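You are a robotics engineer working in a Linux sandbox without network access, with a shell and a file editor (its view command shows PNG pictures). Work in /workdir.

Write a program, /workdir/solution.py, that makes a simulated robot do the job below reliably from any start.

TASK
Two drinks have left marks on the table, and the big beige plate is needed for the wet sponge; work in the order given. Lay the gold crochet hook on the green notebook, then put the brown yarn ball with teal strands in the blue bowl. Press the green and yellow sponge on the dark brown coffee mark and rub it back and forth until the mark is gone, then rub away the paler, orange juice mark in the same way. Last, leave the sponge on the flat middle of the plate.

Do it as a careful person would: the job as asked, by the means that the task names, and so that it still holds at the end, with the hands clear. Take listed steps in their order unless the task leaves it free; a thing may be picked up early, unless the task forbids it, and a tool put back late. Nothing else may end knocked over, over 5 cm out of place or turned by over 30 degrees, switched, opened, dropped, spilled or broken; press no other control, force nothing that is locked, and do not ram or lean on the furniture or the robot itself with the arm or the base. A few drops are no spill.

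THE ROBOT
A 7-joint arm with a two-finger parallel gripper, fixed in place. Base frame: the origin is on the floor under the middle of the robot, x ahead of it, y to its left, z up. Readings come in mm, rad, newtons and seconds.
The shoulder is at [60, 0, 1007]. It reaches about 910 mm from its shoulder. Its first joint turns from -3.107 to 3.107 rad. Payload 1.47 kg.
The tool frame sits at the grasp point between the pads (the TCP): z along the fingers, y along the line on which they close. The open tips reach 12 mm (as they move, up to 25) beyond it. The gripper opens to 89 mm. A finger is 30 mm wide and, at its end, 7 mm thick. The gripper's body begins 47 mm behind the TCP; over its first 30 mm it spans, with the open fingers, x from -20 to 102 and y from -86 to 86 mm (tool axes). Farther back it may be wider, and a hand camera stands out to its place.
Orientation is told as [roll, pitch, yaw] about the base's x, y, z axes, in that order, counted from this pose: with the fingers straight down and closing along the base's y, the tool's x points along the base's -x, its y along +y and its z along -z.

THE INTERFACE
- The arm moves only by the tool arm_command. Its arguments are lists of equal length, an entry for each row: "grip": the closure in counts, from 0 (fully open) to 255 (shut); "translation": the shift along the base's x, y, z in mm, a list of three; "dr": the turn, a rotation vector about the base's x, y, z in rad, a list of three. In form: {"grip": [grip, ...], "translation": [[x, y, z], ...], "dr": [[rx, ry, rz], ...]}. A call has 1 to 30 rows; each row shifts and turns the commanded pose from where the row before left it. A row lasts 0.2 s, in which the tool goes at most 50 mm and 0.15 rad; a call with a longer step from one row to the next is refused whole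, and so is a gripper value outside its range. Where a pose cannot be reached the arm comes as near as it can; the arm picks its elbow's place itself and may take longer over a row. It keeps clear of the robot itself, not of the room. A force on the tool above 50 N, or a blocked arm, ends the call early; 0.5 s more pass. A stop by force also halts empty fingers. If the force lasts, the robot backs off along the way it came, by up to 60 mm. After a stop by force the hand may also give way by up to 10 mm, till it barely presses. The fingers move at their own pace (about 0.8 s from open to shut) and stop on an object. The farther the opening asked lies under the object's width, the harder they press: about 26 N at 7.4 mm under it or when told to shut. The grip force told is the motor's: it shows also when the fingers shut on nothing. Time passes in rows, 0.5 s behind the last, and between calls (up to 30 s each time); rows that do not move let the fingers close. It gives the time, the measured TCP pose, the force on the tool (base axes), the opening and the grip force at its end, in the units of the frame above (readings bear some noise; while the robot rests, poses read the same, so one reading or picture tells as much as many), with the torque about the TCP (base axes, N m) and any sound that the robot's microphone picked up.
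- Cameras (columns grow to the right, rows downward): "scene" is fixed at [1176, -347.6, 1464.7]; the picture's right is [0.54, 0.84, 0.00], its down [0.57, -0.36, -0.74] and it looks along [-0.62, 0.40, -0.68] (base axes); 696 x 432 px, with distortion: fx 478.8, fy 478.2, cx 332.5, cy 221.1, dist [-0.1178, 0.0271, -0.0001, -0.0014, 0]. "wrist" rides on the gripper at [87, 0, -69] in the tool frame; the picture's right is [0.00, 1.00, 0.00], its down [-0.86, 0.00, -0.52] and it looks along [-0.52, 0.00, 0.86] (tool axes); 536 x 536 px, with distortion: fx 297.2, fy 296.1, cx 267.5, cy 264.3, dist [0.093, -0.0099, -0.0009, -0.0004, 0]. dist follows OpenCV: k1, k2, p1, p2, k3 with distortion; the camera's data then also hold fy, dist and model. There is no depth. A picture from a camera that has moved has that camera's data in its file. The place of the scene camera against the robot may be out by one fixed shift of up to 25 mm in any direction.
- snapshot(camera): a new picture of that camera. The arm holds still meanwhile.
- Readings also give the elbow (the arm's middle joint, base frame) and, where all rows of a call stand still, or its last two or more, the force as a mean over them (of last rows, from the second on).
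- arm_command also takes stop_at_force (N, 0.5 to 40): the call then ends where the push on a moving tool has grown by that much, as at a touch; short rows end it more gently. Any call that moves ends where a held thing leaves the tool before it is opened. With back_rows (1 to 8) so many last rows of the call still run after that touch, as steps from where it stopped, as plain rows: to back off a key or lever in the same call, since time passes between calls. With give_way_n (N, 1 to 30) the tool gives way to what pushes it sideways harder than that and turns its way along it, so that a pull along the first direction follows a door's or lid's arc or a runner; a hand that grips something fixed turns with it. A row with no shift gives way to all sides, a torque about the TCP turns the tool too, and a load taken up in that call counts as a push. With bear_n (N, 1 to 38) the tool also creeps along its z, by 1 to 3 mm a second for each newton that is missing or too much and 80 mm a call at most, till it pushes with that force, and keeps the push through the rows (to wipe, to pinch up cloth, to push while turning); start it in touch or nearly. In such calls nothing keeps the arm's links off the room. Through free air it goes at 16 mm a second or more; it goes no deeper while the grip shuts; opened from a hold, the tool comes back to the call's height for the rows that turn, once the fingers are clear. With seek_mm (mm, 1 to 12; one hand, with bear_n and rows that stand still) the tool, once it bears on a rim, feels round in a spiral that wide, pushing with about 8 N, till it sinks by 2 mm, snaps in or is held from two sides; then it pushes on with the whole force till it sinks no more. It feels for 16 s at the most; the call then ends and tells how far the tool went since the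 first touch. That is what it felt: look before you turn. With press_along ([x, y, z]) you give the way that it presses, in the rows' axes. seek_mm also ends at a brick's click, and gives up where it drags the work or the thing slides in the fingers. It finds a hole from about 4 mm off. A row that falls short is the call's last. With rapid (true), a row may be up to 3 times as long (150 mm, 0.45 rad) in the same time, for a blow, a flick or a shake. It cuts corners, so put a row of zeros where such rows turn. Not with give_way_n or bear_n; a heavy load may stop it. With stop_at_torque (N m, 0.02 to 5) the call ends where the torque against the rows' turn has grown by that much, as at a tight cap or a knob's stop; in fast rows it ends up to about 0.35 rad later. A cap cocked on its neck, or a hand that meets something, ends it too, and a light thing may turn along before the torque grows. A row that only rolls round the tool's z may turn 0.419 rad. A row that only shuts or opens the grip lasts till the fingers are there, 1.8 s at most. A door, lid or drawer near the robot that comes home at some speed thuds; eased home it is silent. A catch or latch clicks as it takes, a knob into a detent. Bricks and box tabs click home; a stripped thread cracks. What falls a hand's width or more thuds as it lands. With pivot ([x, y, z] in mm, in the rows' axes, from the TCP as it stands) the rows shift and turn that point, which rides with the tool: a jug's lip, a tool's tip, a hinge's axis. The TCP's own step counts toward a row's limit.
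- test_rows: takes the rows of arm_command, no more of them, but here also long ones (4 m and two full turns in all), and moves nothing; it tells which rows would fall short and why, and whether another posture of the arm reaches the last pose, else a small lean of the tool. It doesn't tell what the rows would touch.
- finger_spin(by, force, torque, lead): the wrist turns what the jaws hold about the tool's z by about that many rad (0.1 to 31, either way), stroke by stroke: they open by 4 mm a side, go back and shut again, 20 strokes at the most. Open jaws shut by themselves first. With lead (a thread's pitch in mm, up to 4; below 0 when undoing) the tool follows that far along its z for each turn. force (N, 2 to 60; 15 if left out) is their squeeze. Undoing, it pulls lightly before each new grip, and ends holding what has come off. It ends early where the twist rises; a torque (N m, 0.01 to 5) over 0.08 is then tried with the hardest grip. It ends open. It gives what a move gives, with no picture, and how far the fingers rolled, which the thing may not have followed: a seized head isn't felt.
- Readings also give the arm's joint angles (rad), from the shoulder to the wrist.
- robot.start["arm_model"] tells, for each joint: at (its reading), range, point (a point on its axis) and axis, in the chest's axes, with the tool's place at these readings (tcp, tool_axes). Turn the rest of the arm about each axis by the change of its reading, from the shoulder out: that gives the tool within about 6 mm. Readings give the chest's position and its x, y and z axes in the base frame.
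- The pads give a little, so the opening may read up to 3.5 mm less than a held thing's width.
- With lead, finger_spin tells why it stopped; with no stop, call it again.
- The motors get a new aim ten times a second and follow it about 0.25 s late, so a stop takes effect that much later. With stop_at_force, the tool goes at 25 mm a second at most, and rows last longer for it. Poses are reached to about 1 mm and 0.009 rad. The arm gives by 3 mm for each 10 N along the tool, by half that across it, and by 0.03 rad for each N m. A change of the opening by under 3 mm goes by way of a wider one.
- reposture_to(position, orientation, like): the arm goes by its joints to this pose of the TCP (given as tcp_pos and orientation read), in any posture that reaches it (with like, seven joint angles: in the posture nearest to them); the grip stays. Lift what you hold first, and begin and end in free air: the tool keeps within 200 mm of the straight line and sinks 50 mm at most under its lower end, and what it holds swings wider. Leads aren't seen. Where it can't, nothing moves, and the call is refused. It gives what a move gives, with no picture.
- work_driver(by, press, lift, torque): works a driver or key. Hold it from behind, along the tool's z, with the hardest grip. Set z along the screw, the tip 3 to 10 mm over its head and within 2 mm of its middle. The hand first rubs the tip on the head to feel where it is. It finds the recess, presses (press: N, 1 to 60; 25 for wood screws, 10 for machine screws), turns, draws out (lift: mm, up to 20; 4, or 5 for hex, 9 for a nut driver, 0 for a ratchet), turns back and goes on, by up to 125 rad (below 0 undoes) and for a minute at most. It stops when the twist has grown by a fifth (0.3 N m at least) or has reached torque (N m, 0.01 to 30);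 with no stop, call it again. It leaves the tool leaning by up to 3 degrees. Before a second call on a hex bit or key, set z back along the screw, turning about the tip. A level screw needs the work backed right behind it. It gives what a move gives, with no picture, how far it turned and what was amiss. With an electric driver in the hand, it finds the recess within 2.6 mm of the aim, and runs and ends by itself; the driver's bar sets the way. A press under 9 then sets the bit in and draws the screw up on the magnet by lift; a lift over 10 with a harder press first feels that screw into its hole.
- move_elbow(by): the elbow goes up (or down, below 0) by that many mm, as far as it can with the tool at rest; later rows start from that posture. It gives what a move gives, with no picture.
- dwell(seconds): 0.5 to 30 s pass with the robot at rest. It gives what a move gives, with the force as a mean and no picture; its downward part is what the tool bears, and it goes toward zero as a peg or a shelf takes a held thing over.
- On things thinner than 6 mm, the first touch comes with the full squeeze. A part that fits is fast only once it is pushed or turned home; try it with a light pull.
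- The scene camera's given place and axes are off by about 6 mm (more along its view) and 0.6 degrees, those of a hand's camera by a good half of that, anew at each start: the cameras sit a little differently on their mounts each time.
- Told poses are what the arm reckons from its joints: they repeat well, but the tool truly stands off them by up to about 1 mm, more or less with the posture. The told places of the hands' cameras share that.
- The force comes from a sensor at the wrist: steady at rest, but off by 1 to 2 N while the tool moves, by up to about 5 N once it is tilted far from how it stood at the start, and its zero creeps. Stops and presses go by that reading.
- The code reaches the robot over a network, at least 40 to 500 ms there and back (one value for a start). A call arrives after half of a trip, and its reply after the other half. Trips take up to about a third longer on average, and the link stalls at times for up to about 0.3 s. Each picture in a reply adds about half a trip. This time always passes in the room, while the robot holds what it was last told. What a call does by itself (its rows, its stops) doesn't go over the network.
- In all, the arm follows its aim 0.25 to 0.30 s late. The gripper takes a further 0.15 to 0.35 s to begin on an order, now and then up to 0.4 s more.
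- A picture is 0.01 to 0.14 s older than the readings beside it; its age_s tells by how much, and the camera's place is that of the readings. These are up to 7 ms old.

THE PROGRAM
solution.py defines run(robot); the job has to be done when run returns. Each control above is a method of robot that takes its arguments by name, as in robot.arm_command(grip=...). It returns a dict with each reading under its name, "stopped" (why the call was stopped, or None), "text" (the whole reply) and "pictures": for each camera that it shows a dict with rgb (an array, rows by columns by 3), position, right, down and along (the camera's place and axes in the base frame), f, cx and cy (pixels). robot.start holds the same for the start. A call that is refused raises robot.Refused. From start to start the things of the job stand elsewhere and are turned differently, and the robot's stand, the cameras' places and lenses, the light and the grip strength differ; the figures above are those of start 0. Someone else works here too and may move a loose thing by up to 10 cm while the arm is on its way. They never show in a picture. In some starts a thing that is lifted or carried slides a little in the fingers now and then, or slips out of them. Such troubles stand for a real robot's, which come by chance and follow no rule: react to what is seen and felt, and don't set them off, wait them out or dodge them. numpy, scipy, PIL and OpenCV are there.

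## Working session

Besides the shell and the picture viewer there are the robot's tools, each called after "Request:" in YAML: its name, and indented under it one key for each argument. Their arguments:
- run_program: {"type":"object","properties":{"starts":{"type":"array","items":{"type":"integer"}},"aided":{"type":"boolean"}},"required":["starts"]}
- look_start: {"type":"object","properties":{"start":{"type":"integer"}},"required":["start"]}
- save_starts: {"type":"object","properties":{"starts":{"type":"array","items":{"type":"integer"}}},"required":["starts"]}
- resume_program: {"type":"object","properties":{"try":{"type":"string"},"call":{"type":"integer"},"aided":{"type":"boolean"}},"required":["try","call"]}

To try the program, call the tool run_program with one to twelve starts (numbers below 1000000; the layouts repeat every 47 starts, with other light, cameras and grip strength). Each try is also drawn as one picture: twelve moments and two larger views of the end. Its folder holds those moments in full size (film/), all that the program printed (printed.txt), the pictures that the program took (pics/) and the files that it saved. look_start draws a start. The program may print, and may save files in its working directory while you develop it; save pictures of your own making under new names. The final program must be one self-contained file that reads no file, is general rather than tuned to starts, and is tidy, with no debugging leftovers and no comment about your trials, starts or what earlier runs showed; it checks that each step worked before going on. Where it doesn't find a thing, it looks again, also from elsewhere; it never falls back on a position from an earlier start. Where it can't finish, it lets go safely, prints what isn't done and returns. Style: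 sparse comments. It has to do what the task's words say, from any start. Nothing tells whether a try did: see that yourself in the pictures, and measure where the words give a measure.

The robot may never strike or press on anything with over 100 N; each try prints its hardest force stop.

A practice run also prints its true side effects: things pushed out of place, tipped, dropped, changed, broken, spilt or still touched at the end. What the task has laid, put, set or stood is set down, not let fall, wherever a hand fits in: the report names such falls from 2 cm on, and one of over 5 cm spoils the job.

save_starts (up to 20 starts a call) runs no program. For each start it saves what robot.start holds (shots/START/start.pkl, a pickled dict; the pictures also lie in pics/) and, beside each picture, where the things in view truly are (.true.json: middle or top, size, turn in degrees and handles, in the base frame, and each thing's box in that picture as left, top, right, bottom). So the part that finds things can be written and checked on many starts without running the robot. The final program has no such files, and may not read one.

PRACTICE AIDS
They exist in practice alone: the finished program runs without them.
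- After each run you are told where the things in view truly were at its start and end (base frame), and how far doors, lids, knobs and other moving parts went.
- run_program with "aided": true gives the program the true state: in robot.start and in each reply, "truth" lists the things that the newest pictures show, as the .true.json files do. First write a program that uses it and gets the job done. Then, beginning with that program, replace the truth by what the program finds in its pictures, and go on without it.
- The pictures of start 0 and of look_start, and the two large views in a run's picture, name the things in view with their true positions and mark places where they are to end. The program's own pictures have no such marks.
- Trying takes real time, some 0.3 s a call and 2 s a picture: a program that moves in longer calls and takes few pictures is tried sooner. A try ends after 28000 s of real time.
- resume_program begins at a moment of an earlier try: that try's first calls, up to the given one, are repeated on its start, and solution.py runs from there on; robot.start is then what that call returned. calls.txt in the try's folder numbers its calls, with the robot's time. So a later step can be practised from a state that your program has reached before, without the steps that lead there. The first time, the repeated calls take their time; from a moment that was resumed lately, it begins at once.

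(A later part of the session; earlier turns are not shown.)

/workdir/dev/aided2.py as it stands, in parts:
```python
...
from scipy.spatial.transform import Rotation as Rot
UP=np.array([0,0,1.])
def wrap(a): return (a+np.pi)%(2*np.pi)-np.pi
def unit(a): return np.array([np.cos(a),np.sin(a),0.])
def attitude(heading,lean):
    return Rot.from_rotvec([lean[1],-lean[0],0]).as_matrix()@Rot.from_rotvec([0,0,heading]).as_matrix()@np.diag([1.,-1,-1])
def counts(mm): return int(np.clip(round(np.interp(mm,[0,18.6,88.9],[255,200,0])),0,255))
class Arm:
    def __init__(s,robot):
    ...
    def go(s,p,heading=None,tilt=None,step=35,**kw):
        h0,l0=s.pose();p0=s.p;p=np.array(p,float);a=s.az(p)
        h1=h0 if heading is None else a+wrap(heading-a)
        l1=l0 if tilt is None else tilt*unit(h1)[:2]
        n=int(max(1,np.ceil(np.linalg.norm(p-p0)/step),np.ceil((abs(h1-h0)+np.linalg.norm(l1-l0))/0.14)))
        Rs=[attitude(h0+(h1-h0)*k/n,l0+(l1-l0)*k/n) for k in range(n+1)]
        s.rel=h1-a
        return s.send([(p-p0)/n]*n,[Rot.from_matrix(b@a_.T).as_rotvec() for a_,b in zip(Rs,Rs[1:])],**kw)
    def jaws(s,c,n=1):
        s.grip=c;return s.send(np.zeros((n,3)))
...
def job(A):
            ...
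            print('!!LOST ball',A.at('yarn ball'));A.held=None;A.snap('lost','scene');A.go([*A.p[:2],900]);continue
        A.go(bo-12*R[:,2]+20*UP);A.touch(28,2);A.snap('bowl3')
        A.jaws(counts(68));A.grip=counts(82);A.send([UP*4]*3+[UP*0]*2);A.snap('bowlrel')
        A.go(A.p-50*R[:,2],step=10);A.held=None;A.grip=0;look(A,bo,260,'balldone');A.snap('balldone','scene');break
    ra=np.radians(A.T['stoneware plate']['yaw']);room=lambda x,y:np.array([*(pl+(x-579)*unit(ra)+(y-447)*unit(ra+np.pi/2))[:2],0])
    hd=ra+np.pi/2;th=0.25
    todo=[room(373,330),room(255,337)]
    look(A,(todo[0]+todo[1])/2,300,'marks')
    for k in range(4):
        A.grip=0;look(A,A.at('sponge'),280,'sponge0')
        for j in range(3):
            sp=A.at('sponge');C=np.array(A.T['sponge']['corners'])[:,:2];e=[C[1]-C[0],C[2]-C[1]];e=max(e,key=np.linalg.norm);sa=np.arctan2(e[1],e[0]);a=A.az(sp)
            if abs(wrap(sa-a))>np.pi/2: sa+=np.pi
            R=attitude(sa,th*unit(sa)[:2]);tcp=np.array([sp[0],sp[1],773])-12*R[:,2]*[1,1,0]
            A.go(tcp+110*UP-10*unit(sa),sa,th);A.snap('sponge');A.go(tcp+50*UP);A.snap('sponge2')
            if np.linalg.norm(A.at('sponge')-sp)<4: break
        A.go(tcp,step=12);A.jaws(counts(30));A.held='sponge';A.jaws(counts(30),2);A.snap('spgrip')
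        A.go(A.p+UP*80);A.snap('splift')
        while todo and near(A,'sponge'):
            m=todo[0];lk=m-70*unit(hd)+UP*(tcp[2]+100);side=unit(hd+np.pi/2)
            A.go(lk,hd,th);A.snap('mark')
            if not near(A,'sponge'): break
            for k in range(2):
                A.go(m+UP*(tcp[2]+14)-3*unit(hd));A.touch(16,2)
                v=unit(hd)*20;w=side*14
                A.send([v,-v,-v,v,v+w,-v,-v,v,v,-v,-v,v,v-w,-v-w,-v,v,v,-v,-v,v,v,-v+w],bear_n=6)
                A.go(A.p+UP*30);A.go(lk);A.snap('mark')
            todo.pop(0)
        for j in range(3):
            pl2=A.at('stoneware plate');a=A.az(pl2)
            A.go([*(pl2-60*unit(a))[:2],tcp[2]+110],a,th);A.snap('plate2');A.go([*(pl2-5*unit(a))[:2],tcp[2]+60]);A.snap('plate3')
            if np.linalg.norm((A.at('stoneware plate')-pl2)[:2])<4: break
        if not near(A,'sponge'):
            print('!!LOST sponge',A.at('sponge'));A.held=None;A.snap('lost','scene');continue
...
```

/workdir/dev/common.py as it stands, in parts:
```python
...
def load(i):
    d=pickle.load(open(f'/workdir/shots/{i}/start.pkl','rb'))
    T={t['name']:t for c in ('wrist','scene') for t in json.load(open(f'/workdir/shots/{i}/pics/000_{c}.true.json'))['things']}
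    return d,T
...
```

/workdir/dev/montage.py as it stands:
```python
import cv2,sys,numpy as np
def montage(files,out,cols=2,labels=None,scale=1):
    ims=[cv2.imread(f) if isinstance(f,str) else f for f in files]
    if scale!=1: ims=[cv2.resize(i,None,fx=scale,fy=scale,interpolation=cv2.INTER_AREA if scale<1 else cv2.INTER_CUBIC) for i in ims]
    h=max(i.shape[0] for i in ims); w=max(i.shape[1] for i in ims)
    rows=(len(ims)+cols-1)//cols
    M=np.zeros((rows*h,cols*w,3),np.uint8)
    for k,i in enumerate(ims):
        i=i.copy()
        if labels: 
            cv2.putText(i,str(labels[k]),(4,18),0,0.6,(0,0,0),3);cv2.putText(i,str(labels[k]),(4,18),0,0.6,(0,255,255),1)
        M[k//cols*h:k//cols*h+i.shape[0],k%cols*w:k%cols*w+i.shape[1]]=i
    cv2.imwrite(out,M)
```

Request:
run_program:
  starts: [2,3,5,6]
  aided: true

```text
start 2: the program ran to its end; ended at 170 s after 139 calls; force stops 0; side effects: none; picture: runs/007_start2/film.png
truly, at the start (base frame, mm): crochet hook middle [755.0, -126.0, 754.0], turned 37.0 degrees; pattern notebook middle [824.0, 266.0, 746.0], turned -20.0 degrees; yarn ball middle [725.0, -95.0, 788.0], turned -45.0 degrees; bead bowl top [549.0, 358.0, 747.0], turned -138.0 degrees; sponge middle [500.0, 172.0, 756.0]; stoneware plate top [726.0, -93.0, 749.0], turned -45.0 degrees; dial middle [361.0, 163.0, 788.0], turned to 0.0 degrees (shut 0.0, open 355.0); box lid middle [244.0, 286.0, 837.0], turned -40.0 degrees; kitchen timer middle [361.0, 163.0, 757.0], turned -45.0 degrees; gift box middle [244.0, 286.0, 788.0], turned -40.0 degrees; bead bowl middle [549.0, 358.0, 766.0], turned -138.0 degrees; short crochet spiral middle [624.0, 73.0, 761.0], turned -45.0 degrees; desk lamp middle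 [418.0, 517.0, 968.0], turned -45.0 degrees; desk lamp switch middle [502.0, 535.0, 762.0], slid to -0.0 (shut 0.0, open 2.0)
truly, at the end (base frame, mm): crochet hook middle [815.0, 262.0, 756.0], turned 19.0 degrees; pattern notebook middle [825.0, 266.0, 746.0], turned -20.0 degrees; yarn ball middle [553.0, 360.0, 786.0], turned -1.0 degrees; sponge middle [723.0, -94.0, 765.0]; stoneware plate top [726.0, -93.0, 749.0], turned -45.0 degrees; stoneware plate middle [726.0, -93.0, 753.0], turned -45.0 degrees; short crochet spiral middle [624.0, 73.0, 761.0], turned -45.0 degrees; stitch chart middle [815.0, -200.0, 740.0], its own corners [[707.0, -205.0, 740.0], [811.0, -307.0, 740.0], [922.0, -195.0, 740.0], [819.0, -93.0, 740.0]], 100% lying open; phone stand cradle middle [897.0, 70.0, 814.0], turned to 0.0 degrees (shut 0.0, open -50.0); phone stand arm middle [924.0, 96.0, 796.0], turned to 0.0 degrees (shut -35.0, open 15.0); phone stand swivel middle [912.0, 83.0, 749.0], turned to -0.0 degrees (shut -180.0, open 180.0); phone stand middle [912.0, 83.0, 742.0], turned -45.0 degrees; dial middle [361.0, 163.0, 788.0], turned to 0.0 degrees (shut 0.0, open 355.0); kitchen timer middle [361.0, 163.0, 757.0], turned -45.0 degrees; mottled yarn ball middle [1059.0, -120.0, 783.0], turned -45.0 degrees
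truly, parts that move: dial turns from 0 (shut) to 355 (open) degrees: 0 at the start, 0 to 0 on the way, 0 at the end; desk lamp switch slides from 0 (shut) to 2 (open) mm: -0 at the start, -0 to -0 on the way, -0 at the end; phone stand cradle turns from 0 (shut) to -50 (open) degrees: 0 at the start, 0 to 0 on the way, 0 at the end; phone stand arm turns from -35 (shut) to 15 (open) degrees: 0 at the start, 0 to 0 on the way, 0 at the end; phone stand swivel turns from -180 (shut) to 180 (open) degrees: -0 at the start, -0 to -0 on the way, -0 at the end
.0 [447.7, -79.9, 873.2] [-0.007, 0.25, -2.356] F [0.0, 0.0, -0.3] o 32.8 9.9  []
mark [451.0, -77.0, 847.0]
  t 134.5 [370.9, 8.9, 872.0] [0.002, 0.248, -2.356] F [-0.1, 0.1, -0.3] o 32.8 10.1  []
mark [374.0, 12.0, 846.0]
  t 136.0 [416.6, 56.4, 787.7] [0.0, 0.248, -2.356] F [-0.5, 0.1, -0.6] o 32.8 10.0  []
  t 138.0 [416.6, 56.2, 783.1] [0.0, 0.248, -2.356] F [0.1, 0.4, 0.6] o 32.8 10.6 stopped in row 7: the force on the tool changed by as much as was asked; the commanded pose now lies on the row's line, as far along as the tool got ['stopped in row 7']
  t 143.0 [419.3, 56.5, 778.3] [0.004, 0.252, -2.358] F [1.8, 0.0, 3.4] o 33.2 11.0  []
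  t 143.8 [417.5, 57.3, 806.4] [0.002, 0.252, -2.352] F [-0.4, 0.0, -0.4] o 32.8 10.2  []
  t 145.0 [370.0, 8.7, 872.7] [0.002, 0.251, -2.351] F [0.1, -0.2, -0.5] o 32.8 10.8  []
mark [373.0, 12.0, 847.0]
  t 146.5 [416.6, 55.9, 787.4] [0.001, 0.251, -2.353] F [0.1, -0.1, -0.8] o 32.8 10.2  []
  t 148.5 [416.9, 56.1, 783.2] [0.001, 0.251, -2.353] F [-0.2, 0.2, 0.5] o 32.8 10.9 stopped in row 7: the force on the tool changed by as much as was asked; the commanded pose now lies on the row's line, as far along as the tool got ['stopped in row 7']
  t 153.5 [419.8, 57.5, 777.7] [0.009, 0.251, -2.354] F [2.0, -0.1, 3.9] o 33.2 11.3  []
  t 154.3 [418.1, 58.0, 805.7] [0.004, 0.248, -2.356] F [-0.4, 0.1, -0.2] o 32.8 10.0  []
  t 155.5 [368.5, 8.1, 873.3] [0.002, 0.248, -2.356] F [-0.6, -0.1, -0.3] o 32.8 10.2  []
mark [372.0, 11.0, 848.0]
  t 158.0 [667.5, -84.0, 881.9] [-0.002, 0.246, 3.006] F [0.5, -0.1, -0.6] o 32.8 10.3  []
plate2 [672.0, -85.0, 857.0]
  t 160.1 [720.5, -92.2, 833.8] [-0.002, 0.246, 3.007] F [0.6, -0.1, -0.6] o 32.8 10.7  []
plate3 [725.0, -93.0, 809.0]
  t 161.9 [721.7, -93.4, 797.4] [-0.002, 0.246, 3.007] F [0.3, -0.2, -0.5] o 32.8 9.9  []
  t 164.3 [721.3, -93.1, 791.4] [-0.002, 0.248, 3.007] F [0.8, 0.1, 1.0] o 32.8 10.7 stopped in row 9: the force on the tool changed by as much as was asked; the commanded pose now lies on the row's line, as far along as the tool got ['stopped in row 9']
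  t 165.9 [720.9, -93.2, 791.5] [-0.002, 0.246, 3.007] F [0.3, -0.3, -0.5] o 88.8 0.2  ['mean force']
  t 167.0 [711.2, -91.0, 851.5] [-0.002, 0.248, 3.007] F [0.6, 0.0, -0.4] o 88.8 0.0  []
  t 168.0 [711.4, -91.0, 899.7] [0.0, 0.246, 3.007] F [0.3, 0.4, -1.1] o 88.8 0.0  []
  t 169.3 [640.1, -81.1, 937.3] [0.004, 0.543, 3.002] F [0.7, -0.3, -0.7] o 88.8 0.0  []
end [723.0, -94.0, 765.0]
end [723.0, -94.0, 765.0]

start 3: the program ran to its end; ended at 178 s after 117 calls; force stops 0; side effects: none; picture: runs/007_start3/film.png
truly, at the start (base frame, mm): crochet hook middle [445.0, -623.0, 754.0], turned -8.0 degrees; pattern notebook middle [761.0, -409.0, 746.0], turned -93.0 degrees; yarn ball middle [445.0, -581.0, 788.0], turned -90.0 degrees; bead bowl top [541.0, -128.0, 747.0], turned -159.0 degrees; sponge middle [508.0, -278.0, 756.0]; stoneware plate top [447.0, -579.0, 749.0], turned -90.0 degrees; short crochet spiral middle [492.0, -390.0, 761.0], turned -90.0 degrees; dial middle [370.0, -140.0, 788.0], turned to 0.0 degrees (shut 0.0, open 355.0); stoneware plate middle [447.0, -579.0, 753.0], turned -90.0 degrees; kitchen timer middle [370.0, -140.0, 757.0], turned -90.0 degrees
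truly, at the end (base frame, mm): crochet hook middle [751.0, -404.0, 756.0], turned -31.0 degrees; pattern notebook middle [761.0, -409.0, 746.0], turned -93.0 degrees; yarn ball middle [545.0, -128.0, 786.0], turned -48.0 degrees; sponge middle [445.0, -576.0, 765.0]; stoneware plate top [447.0, -579.0, 749.0], turned -90.0 degrees; stoneware plate middle [447.0, -579.0, 753.0], turned -90.0 degrees; short crochet spiral middle [492.0, -390.0, 761.0], turned -90.0 degrees; stitch chart middle [434.0, -718.0, 740.0], its own corners [[355.0, -645.0, 740.0], [356.0, -791.0, 740.0], [514.0, -790.0, 740.0], [513.0, -644.0, 740.0]], 100% lying open; phone stand cradle middle [684.0, -585.0, 814.0], turned to 0.0 degrees (shut 0.0, open -50.0); phone stand arm middle [721.0, -586.0, 796.0], turned to 0.0 degrees (shut -35.0, open 15.0); phone stand swivel middle [703.0, -586.0, 749.0], turned to -0.0 degrees (shut -180.0, open 180.0); phone stand middle [703.0, -586.0, 742.0], turned -90.0 degrees; dial middle [370.0, -140.0, 788.0], turned to 0.0 degrees (shut 0.0, open 355.0); kitchen timer middle [370.0, -140.0, 757.0], turned -90.0 degrees; bead bowl middle [541.0, -128.0, 766.0], turned -159.0 degrees; mottled yarn ball middle [663.0, -834.0, 783.0], turned -90.0 degrees
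truly, parts that move: dial turns from 0 (shut) to 355 (open) degrees: 0 at the start, 0 to 0 on the way, 0 at the end; phone stand cradle turns from 0 (shut) to -50 (open) degrees: 0 at the start, 0 to 0 on the way, 0 at the end; phone stand arm turns from -35 (shut) to 15 (open) degrees: 0 at the start, 0 to 0 on the way, 0 at the end; phone stand swivel turns from -180 (shut) to 180 (open) degrees: -0 at the start, -0 to -0 on the way, -0 at the end; desk lamp switch slides from 0 (shut) to 2 (open) mm: -0 at the start, -0 to -0 on the way, -0 at the end
.0  []
  t 134.6 [260.3, -373.8, 873.3] [0.0, 0.251, -3.142] F [0.2, 0.6, 0.5] o 33.2 9.7  []
mark [265.0, -374.0, 848.0]
  t 136.7 [267.5, -254.7, 872.9] [0.002, 0.25, -3.142] F [0.2, 0.8, 0.5] o 33.2 9.9  []
mark [272.0, -255.0, 848.0]
  t 138.9 [334.8, -255.6, 787.8] [0.0, 0.251, 3.142] F [0.4, 0.7, 0.5] o 33.2 9.6  []
  t 141.2 [334.1, -255.5, 783.1] [0.0, 0.251, 3.142] F [0.1, 0.9, 1.6] o 33.2 10.4 stopped in row 7: the force on the tool changed by as much as was asked; the commanded pose now lies on the row's line, as far along as the tool got ['stopped in row 7']
  t 146.4 [335.9, -256.8, 779.0] [0.003, 0.251, -3.14] F [1.4, 0.2, 3.2] o 33.6 11.2  []
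  t 147.5 [334.1, -255.3, 806.7] [-0.002, 0.246, 3.142] F [0.2, 0.8, 0.5] o 33.2 10.4  []
  t 149.0 [267.5, -254.6, 872.7] [0.0, 0.248, -3.142] F [0.1, 1.0, 0.1] o 33.2 9.7  []
mark [273.0, -255.0, 848.0]
  t 151.1 [334.7, -255.9, 787.8] [0.0, 0.248, -3.142] F [0.4, 0.7, 0.5] o 33.2 10.0  []
  t 153.3 [334.7, -255.9, 783.3] [0.0, 0.248, -3.142] F [-0.1, 0.9, 1.6] o 33.2 9.8 stopped in row 7: the force on the tool changed by as much as was asked; the commanded pose now lies on the row's line, as far along as the tool got ['stopped in row 7']
  t 158.6 [336.1, -257.3, 779.0] [0.004, 0.251, -3.141] F [1.2, 0.2, 3.3] o 33.6 11.2  []
  t 159.7 [335.7, -255.1, 807.5] [0.0, 0.246, -3.141] F [0.1, 0.8, 0.3] o 33.2 9.7  []
  t 161.2 [267.3, -255.1, 873.0] [0.0, 0.248, 3.142] F [0.2, 0.9, 0.3] o 33.2 10.1  []
mark [272.0, -255.0, 848.0]
  t 164.4 [415.1, -529.1, 882.7] [-0.002, 0.25, 2.157] F [-0.4, 0.9, -0.1] o 33.2 9.6  []
plate2 [417.0, -533.0, 858.0]
  t 166.3 [444.0, -575.4, 832.9] [0.0, 0.25, 2.162] F [-0.5, 0.9, 0.2] o 33.2 10.1  []
plate3 [446.0, -579.0, 807.0]
  t 168.1 [444.0, -574.0, 797.4] [0.0, 0.25, 2.162] F [-0.5, 1.3, 0.0] o 33.2 10.4  []
  t 170.6 [443.9, -574.8, 792.1] [0.0, 0.25, 2.162] F [-0.5, 1.3, 1.2] o 33.2 10.4 stopped in row 8: the force on the tool changed by as much as was asked; the commanded pose now lies on the row's line, as far along as the tool got ['stopped in row 8']
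  t 172.5 [443.8, -574.6, 792.0] [0.0, 0.25, 2.162] F [-0.3, 1.0, 0.3] o 88.3 0.0  ['mean force']
  t 173.8 [437.5, -565.4, 852.0] [0.0, 0.25, 2.162] F [-0.4, 1.2, 0.2] o 88.3 0.1  []
  t 175.1 [438.1, -564.9, 899.5] [0.002, 0.248, 2.163] F [-0.5, 1.3, -0.1] o 88.3 0.0  []
  t 176.7 [398.8, -508.3, 938.0] [-0.002, 0.543, 2.161] F [-0.8, 1.6, 0.5] o 88.3 0.0  []
end [445.0, -576.0, 765.0]
end [445.0, -576.0, 765.0]

start 5: the program ran to its end; ended at 165 s after 117 calls; force stops 0; side effects: none; picture: runs/007_start5/film.png
truly, at the start (base frame, mm): crochet hook middle [791.0, -161.0, 754.0], turned 37.0 degrees; pattern notebook middle [855.0, 189.0, 746.0], turned 132.0 degrees; yarn ball middle [761.0, -131.0, 788.0], turned -45.0 degrees; bead bowl top [693.0, 323.0, 747.0], turned -59.0 degrees; sponge middle [547.0, 108.0, 756.0]; stoneware plate top [761.0, -128.0, 749.0], turned -45.0 degrees; dial middle [396.0, 127.0, 788.0], turned to 0.0 degrees (shut 0.0, open 355.0); short crochet spiral middle [659.0, 37.0, 761.0], turned -45.0 degrees; kitchen timer middle [396.0, 127.0, 757.0], turned -45.0 degrees; stoneware plate middle [761.0, -128.0, 753.0], turned -45.0 degrees
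truly, at the end (base frame, mm): crochet hook middle [845.0, 187.0, 756.0], turned 14.0 degrees; pattern notebook middle [855.0, 189.0, 746.0], turned 132.0 degrees; yarn ball middle [698.0, 325.0, 786.0], turned -8.0 degrees; sponge middle [758.0, -127.0, 765.0]; stoneware plate top [761.0, -128.0, 749.0], turned -45.0 degrees; stoneware plate middle [761.0, -128.0, 753.0], turned -45.0 degrees; short crochet spiral middle [659.0, 37.0, 761.0], turned -45.0 degrees; stitch chart middle [850.0, -235.0, 740.0], its own corners [[743.0, -240.0, 740.0], [847.0, -343.0, 740.0], [958.0, -231.0, 740.0], [854.0, -128.0, 740.0]], 100% lying open; phone stand cradle middle [933.0, 35.0, 814.0], turned to 0.0 degrees (shut 0.0, open -50.0); phone stand arm middle [959.0, 60.0, 796.0], turned to 0.0 degrees (shut -35.0, open 15.0); phone stand swivel middle [947.0, 48.0, 749.0], turned to -0.0 degrees (shut -180.0, open 180.0); phone stand middle [947.0, 48.0, 742.0], turned -45.0 degrees; dial middle [396.0, 127.0, 788.0], turned to 0.0 degrees (shut 0.0, open 355.0); kitchen timer middle [396.0, 127.0, 757.0], turned -45.0 degrees; mottled yarn ball middle [1094.0, -156.0, 783.0], turned -45.0 degrees
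truly, parts that move: dial turns from 0 (shut) to 355 (open) degrees: 0 at the start, 0 to 0 on the way, 0 at the end; phone stand cradle turns from 0 (shut) to -50 (open) degrees: 0 at the start, 0 to 0 on the way, 0 at the end; phone stand arm turns from -35 (shut) to 15 (open) degrees: 0 at the start, 0 to 0 on the way, 0 at the end; phone stand swivel turns from -180 (shut) to 180 (open) degrees: -0 at the start, -0 to -0 on the way, -0 at the end; desk lamp switch slides from 0 (shut) to 2 (open) mm: -0 at the start, -0 to -0 on the way, -0 at the end
2, 0.252, -2.358] F [-0.2, -0.4, -0.4] o 32.4 9.6  []
mark [487.0, -112.0, 848.0]
  t 127.9 [404.6, -25.8, 872.4] [0.002, 0.252, -2.358] F [-0.2, -0.4, -0.1] o 32.4 10.3  []
mark [408.0, -23.0, 847.0]
  t 129.9 [452.5, 20.7, 787.3] [0.002, 0.252, -2.358] F [0.2, -0.6, -0.7] o 32.4 10.4  []
  t 131.9 [452.4, 20.9, 783.2] [0.002, 0.252, -2.358] F [-0.7, -0.1, 1.0] o 32.4 11.2 stopped in row 7: the force on the tool changed by as much as was asked; the commanded pose now lies on the row's line, as far along as the tool got ['stopped in row 7']
  t 137.1 [454.7, 21.4, 778.0] [0.005, 0.255, -2.353] F [1.9, -0.5, 3.5] o 32.8 12.1  []
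  t 138.0 [451.7, 21.5, 805.4] [0.0, 0.25, -2.353] F [0.0, -0.3, -0.6] o 32.4 10.1  []
  t 139.4 [406.4, -26.2, 873.6] [0.002, 0.25, -2.353] F [-0.4, -0.4, -0.3] o 32.4 10.3  []
mark [410.0, -22.0, 848.0]
  t 141.2 [452.5, 21.2, 786.6] [0.002, 0.251, -2.353] F [-0.1, -0.3, -0.2] o 32.4 10.4  []
  t 143.2 [452.3, 21.2, 782.9] [0.002, 0.251, -2.353] F [0.2, -0.4, 1.4] o 32.4 10.8 stopped in row 6: the force on the tool changed by as much as was asked; the commanded pose now lies on the row's line, as far along as the tool got ['stopped in row 6']
  t 148.3 [454.7, 22.6, 777.6] [0.006, 0.255, -2.353] F [1.3, -0.7, 3.7] o 32.8 11.5  []
  t 149.4 [452.5, 23.1, 806.4] [0.0, 0.25, -2.353] F [-0.3, -0.3, -0.4] o 32.4 10.6  []
  t 150.7 [405.0, -26.6, 871.9] [0.002, 0.25, -2.353] F [-0.1, 0.0, -0.5] o 32.4 10.8  []
mark [409.0, -23.0, 847.0]
  t 153.5 [702.7, -117.7, 882.8] [-0.002, 0.248, 2.958] F [0.2, -0.4, 0.0] o 32.4 10.2  []
plate2 [707.0, -118.0, 858.0]
  t 155.1 [755.9, -126.9, 833.1] [-0.004, 0.248, 2.96] F [0.1, -0.5, 0.0] o 32.4 10.3  []
plate3 [760.0, -127.0, 808.0]
  t 156.6 [755.6, -126.9, 796.8] [-0.001, 0.248, 2.962] F [-0.4, -0.2, -0.2] o 32.4 10.1  []
  t 159.1 [756.4, -126.8, 791.4] [-0.001, 0.248, 2.962] F [0.2, -0.4, 1.0] o 32.4 11.2 stopped in row 9: the force on the tool changed by as much as was asked; the commanded pose now lies on the row's line, as far along as the tool got ['stopped in row 9']
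  t 160.8 [756.1, -126.7, 791.2] [-0.001, 0.246, 2.962] F [-0.2, -0.5, -0.2] o 88.8 0.0  ['mean force']
  t 162.1 [745.7, -124.7, 851.4] [-0.001, 0.248, 2.962] F [0.0, -0.9, 0.2] o 88.8 0.0  []
  t 163.3 [746.0, -125.4, 899.9] [-0.002, 0.25, 2.96] F [-0.1, -0.3, -0.2] o 88.8 0.0  []
  t 164.8 [676.2, -111.8, 936.8] [-0.005, 0.541, 2.96] F [0.2, -0.3, -0.9] o 88.8 0.2  []
end [758.0, -127.0, 765.0]
end [758.0, -127.0, 765.0]

start 6: the program ran to its end; ended at 174 s after 117 calls; force stops 0; side effects: none; picture: runs/007_start6/film.png
truly, at the start (base frame, mm): crochet hook middle [623.0, 445.0, 754.0], turned 82.0 degrees; pattern notebook middle [344.0, 835.0, 746.0], turned -94.0 degrees; yarn ball middle [580.0, 445.0, 788.0], turned 0.0 degrees; bead bowl top [204.0, 625.0, 747.0], turned 142.0 degrees; sponge middle [266.0, 456.0, 756.0]; dial middle [140.0, 370.0, 788.0], turned to 0.0 degrees (shut 0.0, open 355.0); short crochet spiral middle [390.0, 492.0, 761.0], turned 0.0 degrees; kitchen timer middle [140.0, 370.0, 757.0], turned 0.0 degrees
truly, at the end (base frame, mm): crochet hook middle [341.0, 825.0, 756.0], turned 71.0 degrees; pattern notebook middle [344.0, 835.0, 746.0], turned -94.0 degrees; yarn ball middle [204.0, 629.0, 786.0], turned 36.0 degrees; sponge middle [578.0, 447.0, 765.0]; stoneware plate top [579.0, 447.0, 749.0], turned 0.0 degrees; stoneware plate middle [579.0, 447.0, 753.0], turned 0.0 degrees; short crochet spiral middle [390.0, 492.0, 761.0], turned 0.0 degrees; stitch chart middle [718.0, 434.0, 740.0], its own corners [[645.0, 355.0, 740.0], [791.0, 356.0, 740.0], [790.0, 514.0, 740.0], [644.0, 513.0, 740.0]], 100% lying open; phone stand cradle middle [585.0, 684.0, 814.0], turned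 to 0.0 degrees (shut 0.0, open -50.0); phone stand arm middle [586.0, 721.0, 796.0], turned to 0.0 degrees (shut -35.0, open 15.0); phone stand swivel middle [586.0, 703.0, 749.0], turned to -0.0 degrees (shut -180.0, open 180.0); phone stand middle [586.0, 703.0, 742.0], turned 0.0 degrees; dial middle [140.0, 370.0, 788.0], turned to 0.0 degrees (shut 0.0, open 355.0); kitchen timer middle [140.0, 370.0, 757.0], turned 0.0 degrees; bead bowl middle [204.0, 625.0, 766.0], turned 142.0 degrees; mottled yarn ball middle [834.0, 663.0, 783.0], turned 0.0 degrees
truly, parts that move: dial turns from 0 (shut) to 355 (open) degrees: 0 at the start, 0 to 0 on the way, 0 at the end; phone stand cradle turns from 0 (shut) to -50 (open) degrees: 0 at the start, 0 to 0 on the way, 0 at the end; phone stand arm turns from -35 (shut) to 15 (open) degrees: 0 at the start, 0 to 0 on the way, 0 at the end; phone stand swivel turns from -180 (shut) to 180 (open) degrees: -0 at the start, -0 to -0 on the way, -0 at the end; desk lamp switch slides from 0 (shut) to 2 (open) mm: -0 at the start, -0 to -0 on the way, -0 at the end
.002, 0.253, -1.574] F [1.0, -0.3, -0.8] o 32.9 9.8  []
mark [373.0, 264.0, 846.0]
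  t 134.9 [256.9, 265.7, 873.8] [0.0, 0.255, -1.574] F [1.0, -0.6, -1.3] o 32.9 9.4  []
mark [257.0, 271.0, 846.0]
  t 137.5 [256.1, 330.8, 786.5] [-0.002, 0.253, -1.567] F [0.8, -0.2, -0.6] o 32.9 9.9  []
  t 139.3 [256.5, 331.0, 784.0] [-0.002, 0.253, -1.567] F [0.9, -0.7, 1.1] o 32.9 9.2 stopped in row 5: the force on the tool changed by as much as was asked; the commanded pose now lies on the row's line, as far along as the tool got ['stopped in row 5']
  t 144.4 [257.2, 333.8, 779.2] [0.003, 0.259, -1.565] F [2.2, 1.6, 3.5] o 33.2 10.8  []
  t 145.5 [255.4, 332.8, 806.7] [-0.002, 0.251, -1.568] F [1.0, -0.6, -0.9] o 32.9 9.0  []
  t 146.8 [256.5, 264.5, 873.6] [-0.002, 0.255, -1.566] F [1.0, -0.5, -0.9] o 32.9 9.3  []
mark [256.0, 270.0, 846.0]
  t 148.6 [256.4, 333.1, 786.8] [-0.002, 0.253, -1.566] F [0.9, -0.5, -0.9] o 32.9 8.9  []
  t 150.4 [256.7, 332.8, 784.2] [-0.002, 0.253, -1.567] F [1.1, -1.0, 0.8] o 32.9 9.8 stopped in row 6: the force on the tool changed by as much as was asked; the commanded pose now lies on the row's line, as far along as the tool got ['stopped in row 6']
  t 155.6 [257.5, 335.3, 779.7] [0.004, 0.257, -1.565] F [1.9, 1.1, 3.4] o 33.2 10.6  []
  t 157.3 [256.6, 334.9, 807.6] [-0.002, 0.253, -1.567] F [0.8, -0.6, -0.7] o 32.9 9.1  []
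  t 158.6 [255.2, 264.6, 873.5] [-0.002, 0.255, -1.565] F [0.7, -0.7, -0.3] o 32.9 9.4  []
mark [255.0, 270.0, 846.0]
  t 161.6 [534.2, 408.0, 882.5] [-0.003, 0.248, -2.438] F [0.7, -0.6, -0.8] o 32.9 9.6  []
plate2 [537.0, 411.0, 857.0]
  t 163.4 [574.8, 443.9, 833.7] [-0.003, 0.248, -2.436] F [0.3, -0.4, -1.0] o 32.9 9.7  []
plate3 [578.0, 448.0, 808.0]
  t 165.0 [575.1, 443.5, 797.5] [-0.003, 0.248, -2.436] F [0.6, -0.8, -0.8] o 32.9 9.1  []
  t 167.2 [575.4, 443.7, 792.5] [-0.003, 0.248, -2.436] F [0.4, -0.6, 0.8] o 32.9 9.6 stopped in row 8: the force on the tool changed by as much as was asked; the commanded pose now lies on the row's line, as far along as the tool got ['stopped in row 8']
  t 169.0 [575.5, 443.5, 792.4] [-0.003, 0.248, -2.436] F [0.4, -0.6, -0.5] o 88.7 0.0  ['mean force']
  t 170.3 [567.8, 436.9, 852.2] [-0.003, 0.248, -2.436] F [0.5, -0.2, -0.2] o 88.7 0.1  []
  t 171.5 [567.7, 437.1, 899.7] [-0.003, 0.248, -2.436] F [0.6, -0.3, -0.6] o 88.7 0.0  []
  t 172.9 [513.7, 389.9, 937.5] [0.0, 0.541, -2.433] F [1.2, -0.4, -0.6] o 88.7 0.0  []
end [578.0, 447.0, 765.0]
end [578.0, 447.0, 765.0]
```

```bash
cd /workdir; grep '!!' runs/007*/printed.txt; du -sh runs; df -h . | tail -1; grep -A3 -B4 -E "^(bowl3|ballgrip)" runs/007_start3/printed.txt | cut -c1-120;  python3 - <<'E'
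import sys; sys.path.insert(0,'/workdir/dev')
from common import *
W=[];N=[]
for s in (2,3,5,6):
    L=pickle.load(open(f'runs/007_start{s}/log.pkl','rb'))
    m=[e for e in L if e[0]=='mark']
    for k in (0,1,2,4,5): W.append(m[k][1]['pictures']['wrist']['rgb'][20:220,130:410,::-1]);N.append(f'{s}.{k}')
montage(W,'viz/a.png',5,N)
E
```

```text
runs/007_start2/printed.txt:!!STOP stopped in row 2: the held thing left the tool; the commanded pose is  [754.4, 241.1, 904.3] 28.2
runs/007_start2/printed.txt:!!LOST hook [797. 256. 756.]
368M	runs
/dev/vda        252G  1.8G   80G   3% /
ball2 None
  t 56.3 [442.9, -577.9, 795.5] [0.003, 0.299, 2.157] F [-0.7, 0.9, 0.2] o 88.8 0.1  []
  t 59.1 [443.6, -579.0, 802.6] [-0.004, 0.305, 2.155] F [-2.0, 1.5, 8.4] o 44.4 20.6  ['mean force']
  t 60.9 [444.1, -579.1, 802.7] [0.004, 0.309, 2.157] F [-1.6, 2.9, 9.0] o 44.0 20.1  ['mean force']
ballgrip [447.0, -583.0, 788.0]
  t 63.1 [443.5, -577.3, 815.3] [0.003, 0.299, 2.157] F [-0.8, 0.9, -0.3] o 43.5 18.8  []
  t 64.3 [443.3, -577.5, 884.7] [0.005, 0.297, 2.157] F [-0.7, 1.1, -0.5] o 43.5 18.9  []
balllift [445.0, -582.0, 870.0]
--
  t 70.9 [537.1, -126.7, 867.0] [-0.004, 0.398, 2.88] F [0.0, 1.0, 0.4] o 43.5 19.3  []
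bowl2 [543.0, -128.0, 853.0]
  t 72.8 [536.2, -126.4, 816.3] [-0.004, 0.398, 2.881] F [0.0, 1.2, -0.5] o 43.5 19.2  []
  t 77.3 [536.5, -126.3, 801.0] [-0.004, 0.398, 2.881] F [-0.2, 1.1, 0.7] o 43.5 18.7 stopped in row 19: the force on th
bowl3 [542.0, -128.0, 786.0]
  t 79.6 [536.5, -126.2, 800.9] [-0.004, 0.398, 2.881] F [-0.2, 1.2, 0.5] o 69.6 0.8  ['mean force']
  t 81.5 [536.3, -126.1, 813.3] [-0.004, 0.398, 2.881] F [-0.3, 1.1, 0.9] o 82.0 0.1  ['mean force']
bowlrel [545.0, -128.0, 786.0]
```

View /workdir/viz/a.png

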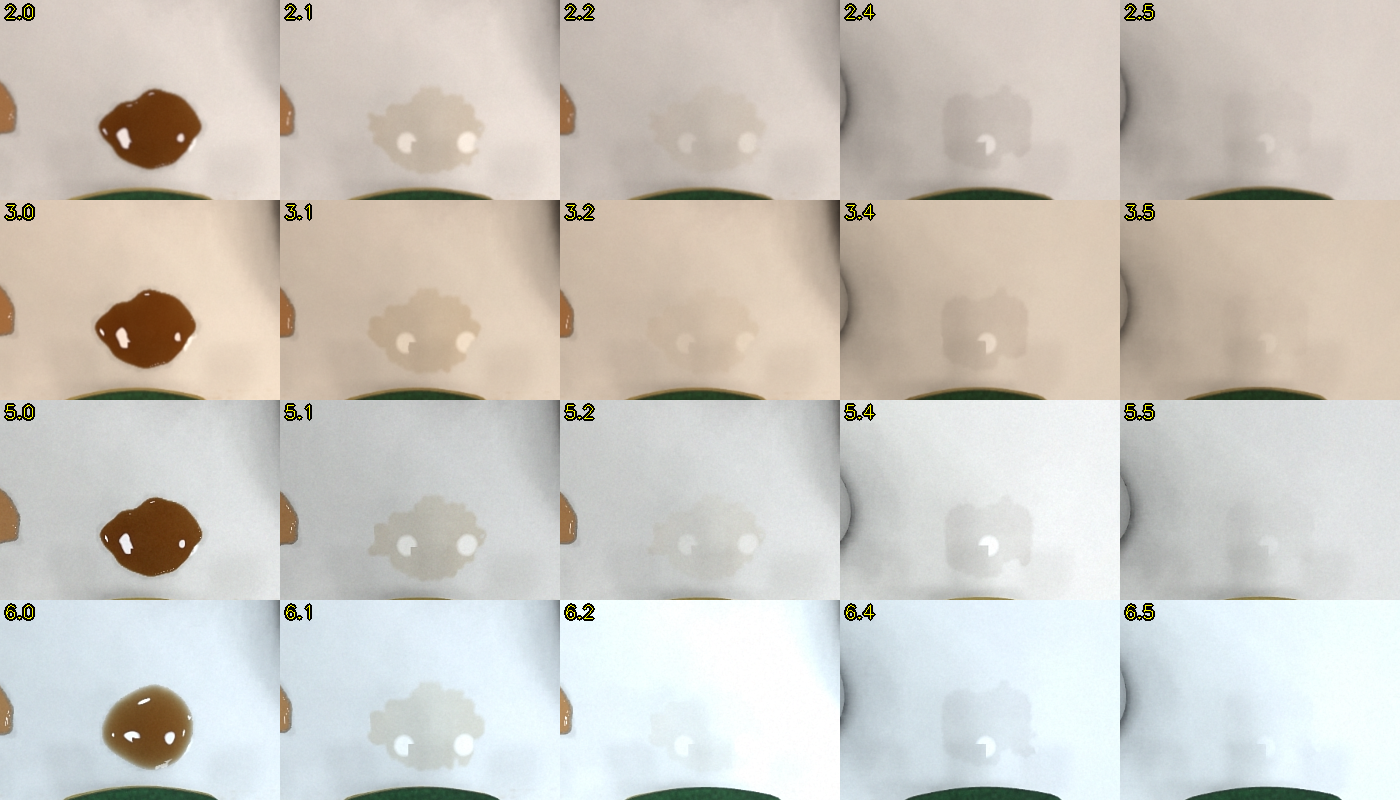

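```bash
cd /workdir; python3 - <<'E'
s=open('dev/aided2.py').read()
s=s.replace("UP=np.array([0,0,1.])\n","""UP=np.array([0,0,1.])
import builtins
LOG=open('trace.txt','w')
def print(*a):
    builtins.print(*a,file=LOG,flush=True)
    if str(a[0]).startswith('!!'): builtins.print(*a)
""")
s=s.replace("for k in range(2):\n                A.go(m","for k in range(4):\n                A.go(m").replace("bear_n=6","bear_n=(10 if len(todo)==2 else 6)").replace("A.jaws(counts(30))","A.jaws(counts(24))").replace("A.jaws(counts(30),2)","A.jaws(counts(24),2)")
open('solution.py','w').write(s);open('dev/aided2.py','w').write(s)
E
```

```text
(no output)
```

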